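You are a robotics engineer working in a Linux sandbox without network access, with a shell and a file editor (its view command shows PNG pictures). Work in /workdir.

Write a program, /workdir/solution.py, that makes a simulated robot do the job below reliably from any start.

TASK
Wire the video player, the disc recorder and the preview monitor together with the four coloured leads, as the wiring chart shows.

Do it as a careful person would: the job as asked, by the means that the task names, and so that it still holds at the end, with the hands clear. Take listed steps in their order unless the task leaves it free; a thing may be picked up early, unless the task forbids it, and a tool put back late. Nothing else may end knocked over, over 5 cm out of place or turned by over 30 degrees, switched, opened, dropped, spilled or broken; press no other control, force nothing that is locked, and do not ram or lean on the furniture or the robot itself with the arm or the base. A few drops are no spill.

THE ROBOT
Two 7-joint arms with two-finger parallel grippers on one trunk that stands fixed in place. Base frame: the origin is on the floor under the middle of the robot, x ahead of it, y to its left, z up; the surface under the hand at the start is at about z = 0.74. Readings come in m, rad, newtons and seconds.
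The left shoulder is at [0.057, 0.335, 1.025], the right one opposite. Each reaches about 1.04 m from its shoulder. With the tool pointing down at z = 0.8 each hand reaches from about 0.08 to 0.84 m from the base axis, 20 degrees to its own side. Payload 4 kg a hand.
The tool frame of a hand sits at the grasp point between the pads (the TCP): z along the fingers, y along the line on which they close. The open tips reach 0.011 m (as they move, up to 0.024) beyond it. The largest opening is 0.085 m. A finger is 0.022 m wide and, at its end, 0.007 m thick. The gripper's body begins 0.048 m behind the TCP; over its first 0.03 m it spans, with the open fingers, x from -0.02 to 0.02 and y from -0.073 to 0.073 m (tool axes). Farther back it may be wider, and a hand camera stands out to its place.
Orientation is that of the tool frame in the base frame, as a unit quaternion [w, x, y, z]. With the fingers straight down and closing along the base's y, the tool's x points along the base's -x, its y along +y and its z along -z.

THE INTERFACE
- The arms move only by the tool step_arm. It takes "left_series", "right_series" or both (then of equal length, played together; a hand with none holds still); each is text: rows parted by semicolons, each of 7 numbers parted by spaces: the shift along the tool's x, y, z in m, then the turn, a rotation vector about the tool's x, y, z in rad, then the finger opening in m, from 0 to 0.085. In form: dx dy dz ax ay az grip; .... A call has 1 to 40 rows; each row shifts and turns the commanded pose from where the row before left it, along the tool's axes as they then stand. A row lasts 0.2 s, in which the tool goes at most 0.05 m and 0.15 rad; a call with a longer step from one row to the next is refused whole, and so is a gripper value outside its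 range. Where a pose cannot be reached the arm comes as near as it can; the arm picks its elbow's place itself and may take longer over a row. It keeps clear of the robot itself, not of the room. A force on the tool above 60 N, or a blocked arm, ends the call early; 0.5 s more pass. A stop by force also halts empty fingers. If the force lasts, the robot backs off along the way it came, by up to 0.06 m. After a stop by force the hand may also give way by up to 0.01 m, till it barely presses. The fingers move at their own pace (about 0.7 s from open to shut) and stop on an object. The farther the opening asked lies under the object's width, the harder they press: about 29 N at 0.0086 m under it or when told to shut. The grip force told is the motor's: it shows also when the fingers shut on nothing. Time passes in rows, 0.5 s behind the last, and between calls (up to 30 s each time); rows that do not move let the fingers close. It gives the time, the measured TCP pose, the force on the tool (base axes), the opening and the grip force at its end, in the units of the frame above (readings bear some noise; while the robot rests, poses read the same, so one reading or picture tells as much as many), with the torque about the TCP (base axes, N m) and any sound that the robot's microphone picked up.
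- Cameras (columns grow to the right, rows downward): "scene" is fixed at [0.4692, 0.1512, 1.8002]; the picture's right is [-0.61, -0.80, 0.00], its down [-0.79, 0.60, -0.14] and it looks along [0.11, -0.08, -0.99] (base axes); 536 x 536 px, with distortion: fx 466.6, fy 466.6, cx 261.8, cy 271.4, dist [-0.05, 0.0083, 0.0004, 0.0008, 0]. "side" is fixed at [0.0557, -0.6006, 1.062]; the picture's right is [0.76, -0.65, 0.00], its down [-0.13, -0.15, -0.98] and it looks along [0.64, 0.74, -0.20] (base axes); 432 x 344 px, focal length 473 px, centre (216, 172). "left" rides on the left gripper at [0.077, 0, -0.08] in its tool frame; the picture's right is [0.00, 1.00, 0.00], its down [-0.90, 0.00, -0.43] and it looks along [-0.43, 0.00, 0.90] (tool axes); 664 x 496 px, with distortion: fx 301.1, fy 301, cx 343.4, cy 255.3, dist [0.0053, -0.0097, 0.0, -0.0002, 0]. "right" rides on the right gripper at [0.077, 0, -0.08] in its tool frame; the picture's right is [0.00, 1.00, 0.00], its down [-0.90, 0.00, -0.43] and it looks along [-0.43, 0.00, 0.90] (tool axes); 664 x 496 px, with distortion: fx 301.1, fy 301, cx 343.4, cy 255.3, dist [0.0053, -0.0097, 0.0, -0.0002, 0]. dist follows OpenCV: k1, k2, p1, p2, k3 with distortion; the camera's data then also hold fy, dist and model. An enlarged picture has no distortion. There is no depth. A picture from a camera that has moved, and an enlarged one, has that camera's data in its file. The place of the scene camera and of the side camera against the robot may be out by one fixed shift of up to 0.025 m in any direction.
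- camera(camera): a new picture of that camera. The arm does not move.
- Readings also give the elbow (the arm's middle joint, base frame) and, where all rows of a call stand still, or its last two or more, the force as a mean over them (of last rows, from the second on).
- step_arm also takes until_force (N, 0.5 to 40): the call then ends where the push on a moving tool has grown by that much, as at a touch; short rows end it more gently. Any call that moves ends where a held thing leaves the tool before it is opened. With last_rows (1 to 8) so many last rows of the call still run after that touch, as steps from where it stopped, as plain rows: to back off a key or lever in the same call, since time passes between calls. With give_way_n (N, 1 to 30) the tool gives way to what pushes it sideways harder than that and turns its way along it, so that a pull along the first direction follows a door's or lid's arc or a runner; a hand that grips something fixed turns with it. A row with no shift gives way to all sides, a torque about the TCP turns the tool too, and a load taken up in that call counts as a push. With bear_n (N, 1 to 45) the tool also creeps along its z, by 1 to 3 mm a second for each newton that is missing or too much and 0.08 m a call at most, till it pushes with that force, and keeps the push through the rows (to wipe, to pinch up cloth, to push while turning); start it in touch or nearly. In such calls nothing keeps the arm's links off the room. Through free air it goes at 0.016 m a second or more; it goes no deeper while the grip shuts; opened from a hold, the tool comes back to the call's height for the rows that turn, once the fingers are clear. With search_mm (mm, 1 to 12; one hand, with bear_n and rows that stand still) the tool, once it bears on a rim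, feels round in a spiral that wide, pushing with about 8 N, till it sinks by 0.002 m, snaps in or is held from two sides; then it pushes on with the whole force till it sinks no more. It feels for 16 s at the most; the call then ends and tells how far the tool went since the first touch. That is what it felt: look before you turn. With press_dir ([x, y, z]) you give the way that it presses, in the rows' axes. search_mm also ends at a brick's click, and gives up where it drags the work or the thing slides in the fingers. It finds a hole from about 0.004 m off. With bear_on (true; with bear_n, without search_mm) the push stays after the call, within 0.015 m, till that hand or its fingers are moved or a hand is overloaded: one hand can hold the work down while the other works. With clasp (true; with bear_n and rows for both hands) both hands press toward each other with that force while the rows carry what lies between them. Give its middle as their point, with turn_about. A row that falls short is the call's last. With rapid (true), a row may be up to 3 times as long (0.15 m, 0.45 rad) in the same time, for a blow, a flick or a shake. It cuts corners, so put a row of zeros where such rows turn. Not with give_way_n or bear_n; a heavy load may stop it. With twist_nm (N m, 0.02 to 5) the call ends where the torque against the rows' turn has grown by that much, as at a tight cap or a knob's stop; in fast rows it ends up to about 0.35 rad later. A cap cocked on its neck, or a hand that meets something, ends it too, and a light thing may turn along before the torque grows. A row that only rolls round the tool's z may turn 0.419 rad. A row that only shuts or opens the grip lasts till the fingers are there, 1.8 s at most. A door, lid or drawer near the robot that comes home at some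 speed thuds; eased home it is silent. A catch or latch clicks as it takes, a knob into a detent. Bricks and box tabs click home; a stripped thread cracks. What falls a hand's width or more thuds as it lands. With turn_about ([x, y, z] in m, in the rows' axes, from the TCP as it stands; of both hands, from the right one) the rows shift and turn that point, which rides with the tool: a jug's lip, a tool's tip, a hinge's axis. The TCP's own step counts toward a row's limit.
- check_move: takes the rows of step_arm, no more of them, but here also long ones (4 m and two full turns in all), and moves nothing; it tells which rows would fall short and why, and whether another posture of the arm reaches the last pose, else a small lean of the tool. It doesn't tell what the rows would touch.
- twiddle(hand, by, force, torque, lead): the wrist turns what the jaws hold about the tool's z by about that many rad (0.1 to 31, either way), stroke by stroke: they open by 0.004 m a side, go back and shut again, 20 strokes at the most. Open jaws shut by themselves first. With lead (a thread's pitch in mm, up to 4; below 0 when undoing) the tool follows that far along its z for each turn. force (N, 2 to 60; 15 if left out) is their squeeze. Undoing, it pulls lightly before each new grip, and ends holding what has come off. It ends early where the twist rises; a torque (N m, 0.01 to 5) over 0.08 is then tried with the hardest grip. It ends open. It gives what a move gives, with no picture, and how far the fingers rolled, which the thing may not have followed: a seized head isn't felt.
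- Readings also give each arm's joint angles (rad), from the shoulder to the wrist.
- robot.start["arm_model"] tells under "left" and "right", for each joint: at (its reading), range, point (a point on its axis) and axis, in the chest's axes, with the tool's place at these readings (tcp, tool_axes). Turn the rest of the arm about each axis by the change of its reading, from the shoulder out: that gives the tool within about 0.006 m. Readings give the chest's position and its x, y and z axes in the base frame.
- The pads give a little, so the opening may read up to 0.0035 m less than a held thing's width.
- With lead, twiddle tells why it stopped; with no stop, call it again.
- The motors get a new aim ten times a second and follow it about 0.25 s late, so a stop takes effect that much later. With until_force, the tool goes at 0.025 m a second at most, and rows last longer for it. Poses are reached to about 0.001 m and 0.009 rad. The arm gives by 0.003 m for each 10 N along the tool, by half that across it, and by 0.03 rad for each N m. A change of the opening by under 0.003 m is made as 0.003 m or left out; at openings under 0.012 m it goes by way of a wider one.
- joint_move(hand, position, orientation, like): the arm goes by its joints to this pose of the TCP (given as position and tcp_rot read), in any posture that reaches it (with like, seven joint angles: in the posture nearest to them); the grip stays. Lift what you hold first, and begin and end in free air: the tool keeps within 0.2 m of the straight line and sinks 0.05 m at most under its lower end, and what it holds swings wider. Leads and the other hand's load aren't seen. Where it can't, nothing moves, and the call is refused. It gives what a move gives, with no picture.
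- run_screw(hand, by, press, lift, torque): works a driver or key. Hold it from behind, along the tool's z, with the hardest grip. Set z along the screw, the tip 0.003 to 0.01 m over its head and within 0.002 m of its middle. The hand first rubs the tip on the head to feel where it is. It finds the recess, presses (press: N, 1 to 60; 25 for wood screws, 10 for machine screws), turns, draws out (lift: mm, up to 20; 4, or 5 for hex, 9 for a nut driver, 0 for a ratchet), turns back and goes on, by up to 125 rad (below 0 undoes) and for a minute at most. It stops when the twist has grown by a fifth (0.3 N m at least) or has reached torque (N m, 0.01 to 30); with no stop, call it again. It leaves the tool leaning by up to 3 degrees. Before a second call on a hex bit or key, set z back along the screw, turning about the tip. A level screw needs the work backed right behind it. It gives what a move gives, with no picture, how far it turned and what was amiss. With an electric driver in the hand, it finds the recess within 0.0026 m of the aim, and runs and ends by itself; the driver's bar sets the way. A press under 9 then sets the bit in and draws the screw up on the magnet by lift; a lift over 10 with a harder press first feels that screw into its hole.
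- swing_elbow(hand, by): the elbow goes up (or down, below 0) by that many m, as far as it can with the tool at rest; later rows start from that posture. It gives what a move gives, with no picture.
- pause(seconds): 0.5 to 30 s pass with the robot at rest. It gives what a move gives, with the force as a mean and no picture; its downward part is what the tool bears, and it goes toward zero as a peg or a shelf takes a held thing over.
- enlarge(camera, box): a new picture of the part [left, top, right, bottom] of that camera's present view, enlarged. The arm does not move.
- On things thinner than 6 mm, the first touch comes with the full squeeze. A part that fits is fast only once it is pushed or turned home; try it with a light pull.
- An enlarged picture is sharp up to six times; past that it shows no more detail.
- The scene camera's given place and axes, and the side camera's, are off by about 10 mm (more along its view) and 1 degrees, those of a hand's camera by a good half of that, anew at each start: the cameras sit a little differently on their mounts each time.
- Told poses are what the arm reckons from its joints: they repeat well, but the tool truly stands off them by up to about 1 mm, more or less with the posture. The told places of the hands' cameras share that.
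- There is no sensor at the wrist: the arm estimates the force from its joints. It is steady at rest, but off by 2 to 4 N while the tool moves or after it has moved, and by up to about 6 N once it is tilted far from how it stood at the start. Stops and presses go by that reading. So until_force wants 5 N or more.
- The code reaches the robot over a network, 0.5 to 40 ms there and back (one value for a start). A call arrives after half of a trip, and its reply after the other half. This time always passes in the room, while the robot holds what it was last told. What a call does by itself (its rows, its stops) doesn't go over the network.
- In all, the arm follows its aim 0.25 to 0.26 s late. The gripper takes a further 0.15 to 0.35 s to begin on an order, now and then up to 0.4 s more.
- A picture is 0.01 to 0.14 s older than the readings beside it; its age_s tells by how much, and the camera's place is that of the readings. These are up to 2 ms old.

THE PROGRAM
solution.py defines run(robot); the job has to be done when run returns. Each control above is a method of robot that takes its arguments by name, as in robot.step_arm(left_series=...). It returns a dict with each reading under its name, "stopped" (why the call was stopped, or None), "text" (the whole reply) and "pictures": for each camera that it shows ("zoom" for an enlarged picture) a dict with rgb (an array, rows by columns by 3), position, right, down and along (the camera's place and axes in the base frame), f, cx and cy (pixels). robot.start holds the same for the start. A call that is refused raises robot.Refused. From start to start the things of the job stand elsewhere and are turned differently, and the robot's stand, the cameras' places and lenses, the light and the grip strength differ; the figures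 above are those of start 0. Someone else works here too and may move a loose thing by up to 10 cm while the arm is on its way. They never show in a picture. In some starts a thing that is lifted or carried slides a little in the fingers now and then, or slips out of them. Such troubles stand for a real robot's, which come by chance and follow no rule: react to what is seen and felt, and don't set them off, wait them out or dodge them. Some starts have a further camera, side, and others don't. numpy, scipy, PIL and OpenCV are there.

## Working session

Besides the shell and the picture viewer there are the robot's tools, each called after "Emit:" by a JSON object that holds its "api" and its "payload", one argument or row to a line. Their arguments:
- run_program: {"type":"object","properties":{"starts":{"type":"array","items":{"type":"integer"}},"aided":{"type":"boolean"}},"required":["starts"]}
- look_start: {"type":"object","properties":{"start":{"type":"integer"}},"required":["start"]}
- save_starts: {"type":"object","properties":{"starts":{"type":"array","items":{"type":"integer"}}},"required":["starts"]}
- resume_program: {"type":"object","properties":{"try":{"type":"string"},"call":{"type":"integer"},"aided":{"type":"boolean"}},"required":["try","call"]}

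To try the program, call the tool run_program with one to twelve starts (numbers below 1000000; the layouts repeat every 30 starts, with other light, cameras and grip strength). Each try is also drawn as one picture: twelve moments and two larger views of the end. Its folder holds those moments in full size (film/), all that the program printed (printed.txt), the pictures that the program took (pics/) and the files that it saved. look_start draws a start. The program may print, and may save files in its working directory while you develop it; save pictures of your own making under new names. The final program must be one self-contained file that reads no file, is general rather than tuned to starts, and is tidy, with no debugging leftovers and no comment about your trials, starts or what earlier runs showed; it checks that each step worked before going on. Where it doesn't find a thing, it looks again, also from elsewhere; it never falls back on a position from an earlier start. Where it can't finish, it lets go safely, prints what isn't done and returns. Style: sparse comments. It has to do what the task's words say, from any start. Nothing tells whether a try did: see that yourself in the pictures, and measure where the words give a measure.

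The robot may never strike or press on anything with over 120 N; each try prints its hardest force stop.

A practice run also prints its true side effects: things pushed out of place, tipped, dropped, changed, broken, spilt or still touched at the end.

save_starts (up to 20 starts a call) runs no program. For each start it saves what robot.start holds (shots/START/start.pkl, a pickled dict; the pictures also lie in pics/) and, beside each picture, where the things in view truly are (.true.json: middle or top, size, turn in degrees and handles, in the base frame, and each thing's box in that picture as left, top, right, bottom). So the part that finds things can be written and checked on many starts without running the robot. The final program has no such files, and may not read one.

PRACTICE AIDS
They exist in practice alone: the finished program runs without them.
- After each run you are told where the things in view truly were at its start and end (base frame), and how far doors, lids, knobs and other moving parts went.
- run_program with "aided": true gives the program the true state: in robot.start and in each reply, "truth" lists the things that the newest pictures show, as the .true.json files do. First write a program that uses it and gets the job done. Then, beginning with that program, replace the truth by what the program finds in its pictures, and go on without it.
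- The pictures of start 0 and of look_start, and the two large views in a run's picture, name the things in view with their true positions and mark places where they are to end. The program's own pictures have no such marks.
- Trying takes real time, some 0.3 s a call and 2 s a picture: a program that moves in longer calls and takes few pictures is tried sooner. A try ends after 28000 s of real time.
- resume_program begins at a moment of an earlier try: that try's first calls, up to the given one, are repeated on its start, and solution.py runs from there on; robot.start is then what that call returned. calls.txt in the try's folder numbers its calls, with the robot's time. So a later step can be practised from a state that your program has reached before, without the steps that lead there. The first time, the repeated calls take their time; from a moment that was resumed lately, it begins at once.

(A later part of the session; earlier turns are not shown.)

```bash
cd /workdir; wc -l src/*.py dev/shim.py; cat src/a_base.py
```

```text
  263 src/a_base.py
  161 src/b_units.py
  244 src/c_plugs.py
  289 src/d_plan.py
  431 src/e_job.py
   99 dev/shim.py
 1487 total
"""Wire the video player, the disc recorder and the preview monitor with four phono leads."""
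from collections import Counter
from dataclasses import dataclass
from functools import cache, cached_property, partial
from itertools import islice, product

import cv2
import numpy as np
from scipy.ndimage import gaussian_filter, map_coordinates
from scipy.optimize import least_squares
from scipy.spatial.transform import Rotation

# The wiring chart: lead -> its two sockets as (unit, group, ring colour).
WIRING = {
    "yellow": (("player", "out", "yellow"), ("recorder", "in", "yellow")),
    "white": (("player", "out", "white"), ("recorder", "in", "white")),
    "red": (("player", "out", "red"), ("recorder", "in", "red")),
    "blue": (("recorder", "out", "yellow"), ("monitor", "in", "yellow")),
}

# Width, depth, height of each unit, and its sockets' places to the left of its middle.
SIZES = {"player": (0.36, 0.23, 0.092), "recorder": (0.31, 0.22, 0.078), "monitor": (0.19, 0.24, 0.18)}
SOCKETS = {
    "player": {("in", "yellow"): 0.100, ("in", "white"): 0.064, ("in", "red"): 0.028,
               ("out", "yellow"): -0.040, ("out", "white"): -0.076, ("out", "red"): -0.112},
    "recorder": {("in", "yellow"): 0.125, ("in", "white"): 0.089, ("in", "red"): 0.053,
                 ("out", "yellow"): -0.019, ("out", "white"): -0.055, ("out", "red"): -0.091},
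    "monitor": {("in", "yellow"): 0.050, ("out", "yellow"): -0.030},
}
TABLE_Z = 0.74
SOCKET_Z = TABLE_Z + 0.040
RING_RADIUS = 0.00868

UP = np.array([0.0, 0.0, 1.0])
POSTURE = [-0.5, 0.7, -1.0, 1.6, 0.6, 1.3, 2.4]


class Setback(Exception):
    """A step did not work out."""


def turn(vector):
    return Rotation.from_rotvec(vector).as_matrix()


def heading(yaw):
    return np.array([np.cos(yaw), np.sin(yaw), 0.0])


def leftward(yaw):
    return heading(yaw + np.pi / 2)


def wrap(angle):
    return (angle + np.pi) % (2 * np.pi) - np.pi


def unit_vector(v):
    return v / np.linalg.norm(v, axis=-1, keepdims=True)


def tool_axes(yaw, tilt):
    """Fingers down and tipped forward by tilt, the camera trailing behind them."""
    ahead = heading(yaw)
    return np.column_stack([-np.cos(tilt) * ahead - np.sin(tilt) * UP, leftward(yaw),
                            np.sin(tilt) * ahead - np.cos(tilt) * UP])


def told_camera(picture):
    axes = np.column_stack([picture["right"], picture["down"], picture["along"]])
    return np.asarray(picture["position"], float), Rotation.from_matrix(axes).as_matrix()


@dataclass
class Pose:
    position: np.ndarray
    yaw: float
    tilt: float

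    @cached_property
    def axes(self):
        return tool_axes(self.yaw, self.tilt)

    def shifted(self, by):
        return Pose(self.position + by, self.yaw, self.tilt)

    @staticmethod
    def placing(tool_point, target, yaw, tilt):
        return Pose(target - tool_axes(yaw, tilt) @ tool_point, yaw, tilt)


class View:
    """An undistorted picture of a hand camera, with the camera's mounting error taken out."""

    def __init__(self, picture, arm):
        self.rgb = picture["rgb"]
        self.f, self.centre = picture["f"], np.array([picture["cx"], picture["cy"]])
        self.told = told_camera(picture)
        self.tool_axes = self.told[1] @ arm.camera_axes.T
        self.tool_position = self.told[0] - self.tool_axes @ arm.camera_position
        self.remount(arm.mount_error)

    def remount(self, error):
        self.origin = self.told[0] + self.told[1] @ error[3:]
        self.axes = self.told[1] @ turn(error[:3])

    def project(self, points):
        q = (points - self.origin) @ self.axes
        return self.centre + self.f * q[..., :2] / np.maximum(q[..., 2:], 1e-3)

    def on_plane(self, pixels, point, normal):
        xy = (pixels - self.centre) / self.f
        rays = np.concatenate([xy, np.ones_like(xy[..., :1])], -1) @ self.axes.T
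        return self.origin + rays * ((point - self.origin) @ normal / (rays @ normal))[..., None]

    def pixel_size(self, point):
        return (point - self.origin) @ self.axes[:, 2] / self.f


class Arm:
    def __init__(self, robot, side):
        self.robot, self.side = robot, side
        self.sign = 1 if side == "left" else -1
        self.state = dict(robot.start)
        self.grip = 0.085
        self.aim = self.measured()
        picture = robot.start["pictures"][side]
        position, axes = told_camera(picture)
        self.camera_position = self.aim[1].T @ (position - self.aim[0])
        self.camera_axes = self.aim[1].T @ axes
        self.f, self.centre = picture["f"], np.array([picture["cx"], picture["cy"]])
        self.size = np.array(picture["rgb"].shape[1::-1])
        self.mount_error = np.zeros(6)
        self.parked = False
        self.heard = ""
        self.shoulder = robot.start["chest position"] + np.array(robot.start["arm_model"][side]["point"][1])

    def reading(self, name):
        return np.array(self.state[f"{self.side}_{name}"], float)

    def measured(self):
        w, x, y, z = self.reading("tcp_rot")
        return self.reading("position"), Rotation.from_quat([x, y, z, w]).as_matrix()

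    @property
    def pose(self):
        position, axes = self.aim
        yaw = self.unwound(np.arctan2(-axes[0, 1], axes[1, 1]))
        return Pose(position.copy(), yaw, np.arctan2(axes[:, 2] @ heading(yaw), -axes[2, 2]))

    @property
    def twisted(self):
        """Whether the shoulder or the wrist has flipped over, which shortens the arm's range."""
        return self.reading("joint angles")[[1, 5]].min() < 0.05

    def unwound(self, yaw):
        """The same heading, within the turn that this wrist can make."""
        return self.sign * (wrap(self.sign * yaw - np.pi / 2) + np.pi / 2)

    def strain(self, pose):
        """Zero for a comfortable pose, and above one where it is hardly in reach."""
        reach = pose.position - 0.31 * pose.axes[:, 2] - self.shoulder
        stretch = np.linalg.norm(reach)
        twist = self.sign * (self.unwound(pose.yaw) - np.arctan2(reach[1], reach[0]))
        return max(0, (stretch - 0.63) / 0.09, (0.38 - stretch) / 0.06, (-0.4 - twist) / 0.7, (twist - 2.2) / 0.8) ** 2

    def path(self, poses, stride, swing=0.12, start=None):
        last = start or self.pose
        for pose in poses:
            shift, tilt = pose.position - last.position, pose.tilt - last.tilt
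            yaw = self.unwound(pose.yaw) - self.unwound(last.yaw)
            count = max(1, int(np.ceil(max(np.linalg.norm(shift) / stride, np.hypot(yaw, tilt) / swing) - 1e-6)))
            for part in np.arange(1, count + 1) / count:
                yield Pose(last.position + part * shift, last.yaw + part * yaw, last.tilt + part * tilt)
            last = pose

    def series(self, poses, stride, swing=0.12):
        (position, axes), rows = self.aim, []
        for pose in self.path(poses, stride, swing):
            shift, turned = axes.T @ (pose.position - position), Rotation.from_matrix(axes.T @ pose.axes).as_rotvec()
            position, axes = pose.position, pose.axes
            rows.append((" ".join(f"{v:.6f}" for v in (*shift, *turned, self.grip)), position, axes))
        return rows

    def reaches(self, poses):
        rows = self.series(poses, stride=0.5, swing=0.8)
        try:
            reply = self.robot.check_move(**{f"{self.side}_series": "; ".join(row[0] for row in rows)})
        except self.robot.Refused:
            return False
        return "fall short" not in reply["text"]

    def step(self, series, **options):
        reply = self.robot.step_arm(**{f"{self.side}_series": series}, **options)
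        self.state.update(reply)
        self.heard += "".join(line for line in reply["text"].splitlines() if line.startswith("heard"))
        return reply

    def move(self, *poses, stride=0.04, slack=0.008, **options):
        """Goes through the poses; gives the reason if the move was stopped or ended more than slack short."""
        rows = self.series(poses, stride)
        self.parked = False
        for first in range(0, len(rows), 40):
            part = rows[first:first + 40]
            reply = self.step("; ".join(row[0] for row in part), **options)
            position, axes = self.measured()
            self.aim = part[-1][1:]
            miss = np.linalg.norm(position - self.aim[0]) + 0.1 * Rotation.from_matrix(axes.T @ self.aim[1]).magnitude()
            if reply["stopped"] or "out of reach" in reply["text"] or miss > slack:
                self.aim = position, axes
                return reply["stopped"] or "fell short"
        return None

    def go(self, *poses, **options):
        stopped = self.move(*poses, **options)
        if stopped:
            raise Setback(f"the {self.side} hand was stopped: {stopped}")

    def feel(self, direction):
        """Presses that way and feels round for a hole."""
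        still = "; ".join([f"0 0 0 0 0 0 {self.grip}"] * 3)
        self.step(still, bear_n=9, search_mm=5, press_dir=(self.aim[1].T @ direction).tolist())
        self.aim = self.measured()

    def set_grip(self, width):
        self.grip = width
        self.step(f"0 0 0 0 0 0 {width:.4f}")
        return float(self.reading("grip_width"))

    def take_posture(self, pose):
        """Goes to the pose by the joints, with the elbow up and out."""
        x, y, z, w = Rotation.from_matrix(pose.axes).as_quat()
        try:
            self.state.update(self.robot.joint_move(hand=self.side, position=pose.position.tolist(),
                                                    orientation=[w, x, y, z], like=POSTURE))
        except self.robot.Refused:
            return False
        arrived = np.linalg.norm(self.measured()[0] - pose.position) < 0.004
        self.aim = (pose.position.copy(), pose.axes) if arrived else self.measured()
        return arrived

    def facing(self, target, yaw, tilt, distance, rise=0.0):
        """The pose from which the camera sees the target, rise rad off its axis away from the fingers."""
        sight = self.camera_axes @ [0, -np.sin(rise), np.cos(rise)]
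        return Pose.placing(self.camera_position + distance * sight, target, yaw, tilt)

    def picture(self, box):
        reply = self.robot.enlarge(camera=self.side, box=[int(v) for v in box])
        return View(reply["pictures"]["zoom"], self)

    def look_at(self, points, margin):
        """An enlarged picture that holds the points, with so many metres round them."""
        position, axes = self.measured()
        told = axes @ self.camera_axes
        origin = position + axes @ self.camera_position + told @ self.mount_error[3:]
        q = (np.atleast_2d(points) - origin) @ told @ turn(self.mount_error[:3])
        depth = np.maximum(q[:, 2:], 0.02)
        low = (self.centre + self.f * (q[:, :2] - margin) / depth).min(0)
        high = (self.centre + self.f * (q[:, :2] + margin) / depth).max(0)
        low, high = np.clip(low, 0, self.size), np.clip(high, 0, self.size)
        half = self.size / 2 * max(((high - low) / self.size).max(), 1 / 6)
        middle = np.clip((low + high) / 2, half, self.size - half)
        return self.picture(np.round([*middle - half, *middle + half]))
```

```bash
cd /workdir; cat src/e_job.py
```

```text
PARKING = (0.42, 0.42, 1.04)
HOME_GAP = 0.003
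GRIP_WIDTHS = (0.0085, 0.0135)
# Each as yaw, tilt, distance and rise.
CALIBRATION_VIEWS = ((0, 0.3, 0.31, 0), (0.55, 0.4, 0.19, 0.15), (0, 0.75, 0.21, 0.1), (0, 0.25, 0.18, 0.15),
                     (-0.55, 0.4, 0.19, 0.15))


class Job:
    def __init__(self, robot):
        self.arms = [Arm(robot, side) for side in ("left", "right")]
        self.bench = Bench(self.arms)
        self.last_place = np.array([0.5, 0.0, TABLE_Z])
        self.taken_at = None
        self.pushes = Counter()
        self.unsure = False
        self.faults = {socket: colour for colour in WIRING for socket in WIRING[colour]}

    # Getting about

    def travel(self, arm, pose):
        if arm.move(*self.bench.route(arm, pose), slack=0.0035):
            arm.go(*self.bench.route(arm, pose))

    def carry(self, arm, pose):
        """Takes the plug in the hand to the pose, slowly and only as long as no cord is pulled taut."""
        for _ in range(2):
            stopped = arm.move(*self.bench.route(arm, pose), until_force=10)
            if arm.reading("grip_width") < GRIP_WIDTHS[0]:
                raise Setback("the plug has slipped out of the fingers")
            if not stopped:
                return
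        self.unsure = True
        raise Setback(f"the {arm.side} hand was held back: {stopped}")

    def park(self, arm):
        pose = Pose(np.array(PARKING) * [1, arm.sign, 1], 0, -0.17)
        stopped = not arm.parked and arm.move(*self.bench.route(arm, pose))
        if stopped and arm.pose.position[2] < 0.97:
            arm.move(arm.pose.shifted((1.0 - arm.pose.position[2]) * UP))
        if stopped or arm.twisted or abs(arm.reading("joint angles")[6] - POSTURE[6]) > 1:
            if arm.pose.position[2] > 0.95:
                arm.take_posture(pose)
        arm.parked = np.linalg.norm(arm.pose.position - pose.position) < 0.05

    def use(self, arm):
        for other in self.arms:
            if other is not arm:
                self.park(other)
                if not other.parked:
                    raise Setback(f"the {other.side} hand cannot make room")
        if arm.twisted:
            self.park(arm)

    def bring(self, *poses):
        """Takes the hand that suits best to one of the poses, each given as a function of the arm."""
        options = [(arm.strain(pose(arm)) + 0.3 * arm.parked + 0.2 * rank, arm, pose(arm))
                   for arm in self.bench.arms for rank, pose in enumerate(poses)]
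        for cost, arm, pose in sorted(options, key=lambda option: option[0]):
            if cost < 2.5 and self.bench.clearance(pose) > 0.003:
                self.use(arm)
                if arm.reaches(self.bench.route(arm, pose)):
                    self.travel(arm, pose)
                    return arm
        return None

    # The units

    def find_units(self):
        sightings = []
        for bearing, ahead, aside, height in ((0, 0.40, 0.22, 1.05), (0.7, 0.43, 0.08, 1.10), (-0.7, 0.43, 0.08, 1.10),
                                              (0, 0.46, 0.30, 1.08), (0.35, 0.40, 0.15, 1.08), (-0.35, 0.40, 0.15, 1.08)):
            for arm in self.arms:
                if bearing * arm.sign >= 0:
                    self.use(arm)
                    place = turn(UP * bearing) @ [ahead, arm.sign * aside, height]
                    arm.move(*self.bench.route(arm, Pose(place, bearing, 0.52)))
                    for left in (0, 140, 280, 420):
                        view = arm.picture([left, 130, left + 244, 312])
                        places = [(ring.kind, ring_place(ring), view.origin) for ring in find_rings(view)]
                        sightings += [place for place in places if place[1] is not None]
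            units = arrange_units(sightings)
            if units:
                self.bench.units = units
                return
        raise Setback("the three units were not found")

    def calibrate(self, arm):
        """Finds how the camera sits on the hand, from several views of one panel."""
        def poses(name):
            unit = self.bench.units[name]
            return [arm.facing(unit.sockets().mean(0), unit.yaw + yaw, *rest) for yaw, *rest in CALIBRATION_VIEWS]

        for name in sorted(("recorder", "player"), key=lambda name: sum(map(arm.strain, poses(name)))):
            usable, sights = [index for index, pose in enumerate(poses(name)) if arm.strain(pose) < 1.6], []
            for index in usable if len(usable) >= 4 else ():
                unit, pose = self.bench.units[name], poses(name)[index]
                self.use(arm)
                if self.bench.clearance(pose) > 0.018 and arm.reaches(self.bench.route(arm, pose)):
                    self.travel(arm, pose)
                    rings = rings_of(unit, arm.look_at(unit.sockets(), 0.025))
                    if len(rings) >= 3:
                        sights.append(rings)
                        self.bench.units[name] = aligned(unit, rings)
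            if len(sights) >= 4:
                unit, error, miss = fit_unit(self.bench.units[name], sum(sights, []), arm.mount_error)
                if miss < 0.0005:
                    self.bench.units[name], arm.mount_error = unit, error
                    return True
        return False

    def locate(self, arm, name, points, tolerance=0.0):
        """Measures a unit anew from where the hand is; gives the sockets seen empty and how far it has moved."""
        before = self.bench.units[name]
        rings = rings_of(before, arm.look_at(points, 0.022 + tolerance), 0.03 + tolerance)
        if rings:
            unit, _, miss = fit_unit(aligned(before, rings), rings)
            if miss < 0.0004 + 0.004 * tolerance:
                self.bench.units[name] = unit
                shift = np.linalg.norm(unit.sockets() - before.sockets(), axis=1).max()
                return [(name, *ring.kind) for ring in rings], shift
        return [], 0.0

    def measure_unit(self, name):
        """Looks at a unit's whole panel, and further round if it is not there; gives the sockets seen empty."""
        tolerance = 0.0
        for _ in range(4):
            unit = self.bench.units[name]
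            arm = self.bring(*(lambda arm, tilt=tilt: arm.facing(unit.sockets().mean(0), unit.yaw, tilt, 0.27, 0.1)
                               for tilt in (0.5, 0.75)))
            empty, shift = self.locate(arm, name, unit.sockets(), tolerance) if arm else ([], 0.0)
            if empty and shift < 0.015 and not tolerance:
                return empty
            if tolerance and not empty:
                break
            tolerance = 0.0 if empty else 0.09
        return []

    # Choosing

    def survey(self):
        """Looks over the table in front of the units until all loose plugs are found."""
        bench, plans = self.bench, []
        colours = [colour for colour in WIRING if bench.open_sockets(colour)]
        units = sorted(bench.units.values(), key=lambda unit: np.linalg.norm(unit.origin - self.last_place))
        for index, ((back, lefts), unit) in enumerate(product(((0.15, [137]), (0.24, [0, 274])), units)):
            spot = unit.origin - back * heading(unit.yaw) + (TABLE_Z - SOCKET_Z) * UP
            arm = self.bring(*(lambda arm, tilt=tilt: arm.facing(spot, unit.yaw, tilt, 0.42, 0.3) for tilt in (0, 0.3)))
            for left in lefts if arm else ():
                plans.append(Plan(arm.picture([left, 14, left + 390, 305]), bench.hidden()))
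            found = [entry for colour in colours for entry in bench.sightings(colour, plans, index > 2)]
            if sum(score > 0 for score, _ in found) == 2 * len(WIRING) - len(bench.seated):
                break
        return [sighting for _, sighting in found], plans

    def next_move(self):
        bench = self.bench
        for move in islice(bench.moves(*self.survey()), 24):
            self.use(move.arm)
            hover = move.grasp.shifted(HOVER * UP)
            above = bench.look_pose(move.release, move.socket) if move.socket else move.release.shifted(0.04 * UP)
            if move.arm.reaches([*bench.route(move.arm, hover), move.grasp, hover, above, move.release]):
                return move
        return None

    # Handling a plug

    def sight_plug(self, arm, plug):
        """Measures a plug on the table from close by."""
        view = arm.look_at(plug.centre, 0.05)
        guesses = [found for _, found in Plan(view, self.bench.hidden()).find_plugs(plug.colour)
                   if np.linalg.norm(found.centre - plug.centre) < 0.015]
        fits = [fit_plug(view, guess, [0.004, 0.004, 0.0007, 0.008, 0.15]) for guess in [*guesses, plug]]
        found, quality = max(fits, key=lambda fit: fit[1])
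        if quality < 0.5 or abs(wrap(found.yaw - plug.yaw)) > 0.3:
            self.bench.phantoms += [] if guesses else [plug]
            raise Setback(f"the {plug.colour} plug is not where it was")
        found.centre[2] = TABLE_Z + PLUG_RADIUS + max(0, found.centre[2] - TABLE_Z - PLUG_RADIUS - 0.002)
        return found

    def sight_cord(self, arm, place):
        offsets = np.arange(-0.008, 0.0081, 0.0005)
        plan = Plan(arm.look_at(place.centre, 0.05), self.bench.hidden())
        cover = plan.covers(place.colour, place.centre + offsets[:, None] * place.axes[:, 1])
        if cover.sum() < 4:
            raise Setback(f"the {place.colour} cord is not where it was")
        return place.moved(np.array([0, np.average(offsets, weights=cover), 0, 0, 0]))

    def take(self, arm, plug, grasp, widths=GRIP_WIDTHS):
        """Comes down on the plug and grips it; gives it in the tool's frame."""
        arm.go(grasp.shifted(0.02 * UP), stride=0.025)
        if arm.move(grasp.shifted(0.004 * UP), stride=0.004, until_force=10) or arm.move(grasp, slack=0.005):
            raise Setback(f"something lies under the fingers at the {plug.colour} lead")
        self.taken_at = grasp
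        width = arm.set_grip(0.0)
        if not widths[0] < width < widths[1]:
            arm.set_grip(OPENING)
            raise Setback(f"the fingers shut on {1000 * width:.1f} mm instead of the {plug.colour} lead")
        held = plug.relative_to(*arm.measured())
        held = held.moved(np.array([0, 0, 0, 0, -np.arcsin(held.axes[1, 0]) * np.sign(held.axes[1, 1])]))
        held.centre[1] = 0
        return held

    def pick(self, move):
        arm = move.arm
        arm.grip = OPENING
        self.travel(arm, move.grasp.shifted(HOVER * UP))
        if move.by_cord:
            place = self.sight_cord(arm, move.plug)
            return self.take(arm, place, carrying(move.grasp, move.plug, place), (0.0012, 0.005))
        plug = self.sight_plug(arm, move.plug)
        return self.take(arm, plug, carrying(move.grasp, move.plug, plug))

    def recheck(self, arm, held):
        """Measures how the plug sits in the fingers now; gives it with the quality of the fit."""
        view = arm.look_at(held.carried(*arm.measured()).point(np.array([[-0.03], [0.03]])), 0.012)
        expected = held.carried(view.tool_position, view.tool_axes)
        between_pads = (-0.0125, 0.0105)
        fits = [fit_plug(view, expected, [0.0015, 0.002, 0.001, 0.008, 0.01], between_pads)]
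        if fits[0][1] < 0.75:
            for along, pitch in product((-0.004, 0, 0.004), (-0.15, 0, 0.15)):
                found, quality = fit_plug(view, expected, [0.003, 0.002, 0.002, 0.1, 0.01], between_pads,
                                          (along, 0, 0, pitch, 0))
                fits.append((found, quality - 0.1))
        found, quality = max(fits, key=lambda fit: fit[1])
        return found.relative_to(view.tool_position, view.tool_axes), quality

    def lined_up(self, held, socket, depth):
        """The pose that has the held plug in line with the socket and its tip so far in."""
        unit, axis = self.bench.units[socket[0]], held.axes[:, 0]
        target = unit.socket(socket[1:]) + depth * heading(unit.yaw)
        return Pose.placing(held.point(TIP), target, unit.yaw - np.arcsin(axis[1]), np.arctan2(axis[2], -axis[0]))

    def tip_offset(self, arm, held, socket):
        """Where the held plug's tip is from the socket: inwards, to the left and up."""
        unit = self.bench.units[socket[0]]
        return (held.carried(*arm.measured()).point(TIP) - unit.socket(socket[1:])) @ turn(UP * unit.yaw)

    def check_hold(self, arm, held, above):
        """Measures the plug in the hand against the table, some way back from the pose."""
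        fits = []
        for back, tilt in ((0.08, 0.0), (0.11, 0.2), (0.09, above.tilt)):
            pose = Pose(above.position - back * heading(above.yaw), above.yaw, tilt)
            if len(fits) < 2 and arm.reaches(self.bench.route(arm, pose)):
                self.carry(arm, pose)
                fits.append(self.recheck(arm, held))
                if fits[-1][1] > 0.65:
                    break
        found, quality = max(fits or [self.recheck(arm, held)], key=lambda fit: fit[1])
        if quality < 0.45 or np.linalg.norm(found.point(TIP) - held.point(TIP)) > 0.007:
            raise Setback(f"the {held.colour} plug has slid in the fingers")
        return found

    def aim_at(self, arm, held, socket):
        """Brings the plug above its socket and measures both; gives the plug as it is held."""
        bench = self.bench
        held = self.check_hold(arm, held, bench.look_pose(self.lined_up(held, socket, TIP - SEAT), socket))
        for side in (1, -1, 1):
            unit = bench.units[socket[0]]
            near = unit.sockets()[np.linalg.norm(unit.sockets() - unit.socket(socket[1:]), axis=1) < 0.085]
            self.carry(arm, bench.look_pose(self.lined_up(held, socket, TIP - SEAT), socket, side))
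            empty, shift = self.locate(arm, unit.name, near)
            if socket in empty and shift < 0.01:
                later, quality = self.recheck(arm, held)
                return later if quality > 0.75 else held
        self.unsure = True
        raise Setback(f"the {unit.name}'s socket is not where it was")

    def enter(self, arm, held, socket):
        """Sets the pin into the hole, by feel if it meets the rim; gives the force reading from before it touched."""
        frame, trim = turn(UP * self.bench.units[socket[0]].yaw), np.zeros(3)
        arm.go(self.lined_up(held, socket, -0.026).shifted(0.05 * UP), stride=0.02)
        for depth, stride, gain in ((-0.024, 0.02, 0.8), (-0.015, 0.005, 0.8), (-0.007, 0.005, 0.5)):
            arm.go(self.lined_up(held, socket, depth).shifted(trim), stride=stride)
            trim -= gain * frame[:, 1:] @ self.tip_offset(arm, held, socket)[1:]
        rest = arm.reading("ft_force")
        arm.move(self.lined_up(held, socket, 0.009).shifted(trim), stride=0.002, slack=0.03)
        if self.tip_offset(arm, held, socket)[0] < 0.0018:
            arm.move(self.lined_up(held, socket, -0.002).shifted(trim), stride=0.004, slack=0.03)
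            arm.feel(frame[:, 0])
            if self.tip_offset(arm, held, socket)[0] < 0.0035:
                arm.move(arm.pose.shifted(-0.025 * frame[:, 0]), stride=0.005)
                raise Setback(f"the {held.colour} plug does not find its socket")
        return rest

    def push_home(self, arm, held, socket, gap, rest):
        """Pushes the plug in by small steps until it snaps, rocking it so that it takes less than would shift the unit."""
        frame = turn(UP * self.bench.units[socket[0]].yaw)
        start, pin = arm.measured()[0], held.point(TIP - 0.007)
        arm.heard = ""
        for _ in range(16):
            force = (arm.reading("ft_force") - rest) @ frame
            if "snap" in arm.heard or force[0] < -22 or (arm.measured()[0] - start) @ frame[:, 0] > max(gap, 0.004) + 0.004:
                break
            pose = arm.pose.shifted(frame @ [0.0025 if force[0] > -7 else 0.0015, *0.0003 * force[1:].clip(-4, 4)])
            rocking = [Pose.placing(pin, pose.position + pose.axes @ pin, pose.yaw + yaw, pose.tilt + tilt)
                       for yaw, tilt in ((0, 0.04), (0.045, 0), (0, -0.04), (-0.045, 0), (0, 0)) if force[0] < -7]
            if arm.move(pose, *rocking, slack=0.04):
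                break
        arm.move(Pose(arm.measured()[0], arm.pose.yaw, arm.pose.tilt), stride=0.005, slack=0.04)
        arm.set_grip(OPENING)
        arm.move(arm.pose.shifted(frame @ [-0.006, 0, 0.02]), arm.pose.shifted(frame @ [-0.02, 0, HOVER]), stride=0.02)

    def sight_seat(self, arm, socket, colour):
        """The plug in the socket and how far it is from home, or None if no plug is seen there."""
        seat = self.bench.seat(socket, colour)
        view = arm.look_at(seat.centre, 0.035)
        fits = []
        for aside, out in product((0, 0.003, -0.003), (0, 0.005, 0.009)):
            guess = seat.moved(np.array([-out, aside, 0, 0, 0]))
            fits.append(fit_plug(view, guess, [0.003, 0.003, 0.001, 0.008, 0.03], (0.008, 1)))
            if fits[-1][1] > 0.85:
                break
        plug, quality = max(fits, key=lambda fit: fit[1])
        return (plug, seat_gap(view, plug)) if quality > 0.5 else (None, np.inf)

    def plug_in(self, arm, held, socket):
        held = self.aim_at(arm, held, socket)
        self.unsure = True
        rest = self.enter(arm, held, socket)
        self.push_home(arm, held, socket, TIP - SEAT - self.tip_offset(arm, held, socket)[0], rest)
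        plug, gap = self.sight_seat(arm, socket, held.colour)
        if plug:
            self.bench.seated[socket] = held.colour
            shift = np.linalg.norm((plug.centre - self.bench.seat(socket, held.colour).centre)[:2])
            self.unsure = gap > HOME_GAP or shift > 0.003

    def push_again(self, arm, plug, socket, gap):
        self.pushes[socket] += 1
        self.unsure = True
        grasp = grasp_of(plug, 0.49)
        arm.grip = OPENING
        arm.go(grasp.shifted(0.04 * UP))
        held = self.take(arm, plug, grasp)
        self.push_home(arm, held, socket, gap, arm.reading("ft_force"))

    def perform(self, move):
        arm = move.arm
        self.last_place = move.plug.centre
        self.bench.tried.append((move.plug.colour, move.plug.centre, move.kind))
        held = self.pick(move)
        if move.socket:
            return self.plug_in(arm, held, move.socket)
        if move.by_cord:
            arm.move(arm.pose.shifted(0.01 * UP), move.release, stride=0.005, until_force=8)
        else:
            self.carry(arm, move.release.shifted(0.02 * UP))
            arm.move(move.release, stride=0.005, until_force=8)
        arm.set_grip(OPENING)
        arm.go(arm.pose.shifted(HOVER * UP))

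    def let_go(self):
        """Lays a plug that is still held back where it was taken, and lifts the hand."""
        for arm in self.arms:
            if arm.grip == 0:
                if arm.reading("grip_width") > GRIP_WIDTHS[0]:
                    arm.move(*self.bench.route(arm, self.taken_at.shifted(0.02 * UP)), until_force=10)
                    drop = arm.pose.position[2] - self.taken_at.position[2] - 0.004
                    arm.move(arm.pose.shifted(-drop * UP), stride=0.005, until_force=8)
                arm.set_grip(OPENING)
            if arm.pose.position[2] < TABLE_Z + 0.09:
                arm.move(arm.pose.shifted(HOVER * UP), stride=0.02)

    # The whole job

    def inspect(self):
        """Measures the units anew, looks at every plug that is in a socket and pushes home one that stands out."""
        bench = self.bench
        empty = [socket for name in SOCKETS for socket in self.measure_unit(name)]
        self.faults = {socket: colour for colour in WIRING for socket in WIRING[colour]}
        bench.seated = {socket: colour for socket, colour in bench.seated.items() if socket not in empty}
        self.unsure = False
        for socket, colour in sorted(self.faults.items(), key=lambda item: -bench.seat(*item).centre[1]):
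            if socket in empty:
                continue
            bench.seated.pop(socket, None)
            for tilt, back in ((0.45, 0.02), (0.6, 0.05)):
                seat = bench.seat(socket, colour)
                arm = self.bring(lambda arm: grasp_of(seat, tilt).shifted(HOVER * UP - back * heading(seat.yaw)))
                plug, gap = self.sight_seat(arm, socket, colour) if arm else (None, np.inf)
                if gap < HOME_GAP:
                    del self.faults[socket]
                    break
            if plug and gap > HOME_GAP and self.pushes[socket] < 4:
                self.push_again(arm, plug, socket, gap)
            if plug:
                bench.seated[socket] = colour

    def prepare(self):
        for arm in sorted(self.arms, key=lambda arm: -arm.sign * arm.pose.position[1]):
            self.park(arm)
        self.find_units()
        self.bench.arms = [arm for arm in self.arms[::-1] if self.calibrate(arm)]
        if not self.bench.arms:
            self.bench.arms = self.arms
            raise Setback("no hand camera could be calibrated")
        if not all(map(self.measure_unit, SOCKETS)):
            raise Setback("a unit's sockets were not seen")

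    def work(self):
        ready, idle = False, 0
        for _ in range(45):
            try:
                if not ready:
                    self.prepare()
                    ready = True
                done = len(self.bench.seated) == 2 * len(WIRING)
                move = None if done or self.unsure else self.next_move()
                if move:
                    self.perform(move)
                    continue
                idle += not self.unsure
                self.inspect()
                if not self.unsure and (not self.faults or idle > 3):
                    break
            except Setback as setback:
                print("Trying again:", setback)
                self.let_go()
        for arm in self.arms:
            self.park(arm)


def run(robot):
    job = Job(robot)
    job.work()
    for (unit, group, ring), colour in job.faults.items():
        print(f"Not done: the {colour} lead is not home in the {unit}'s {ring} {group.upper()} socket.")
    if not job.faults:
        print("All four leads are plugged in.")
```

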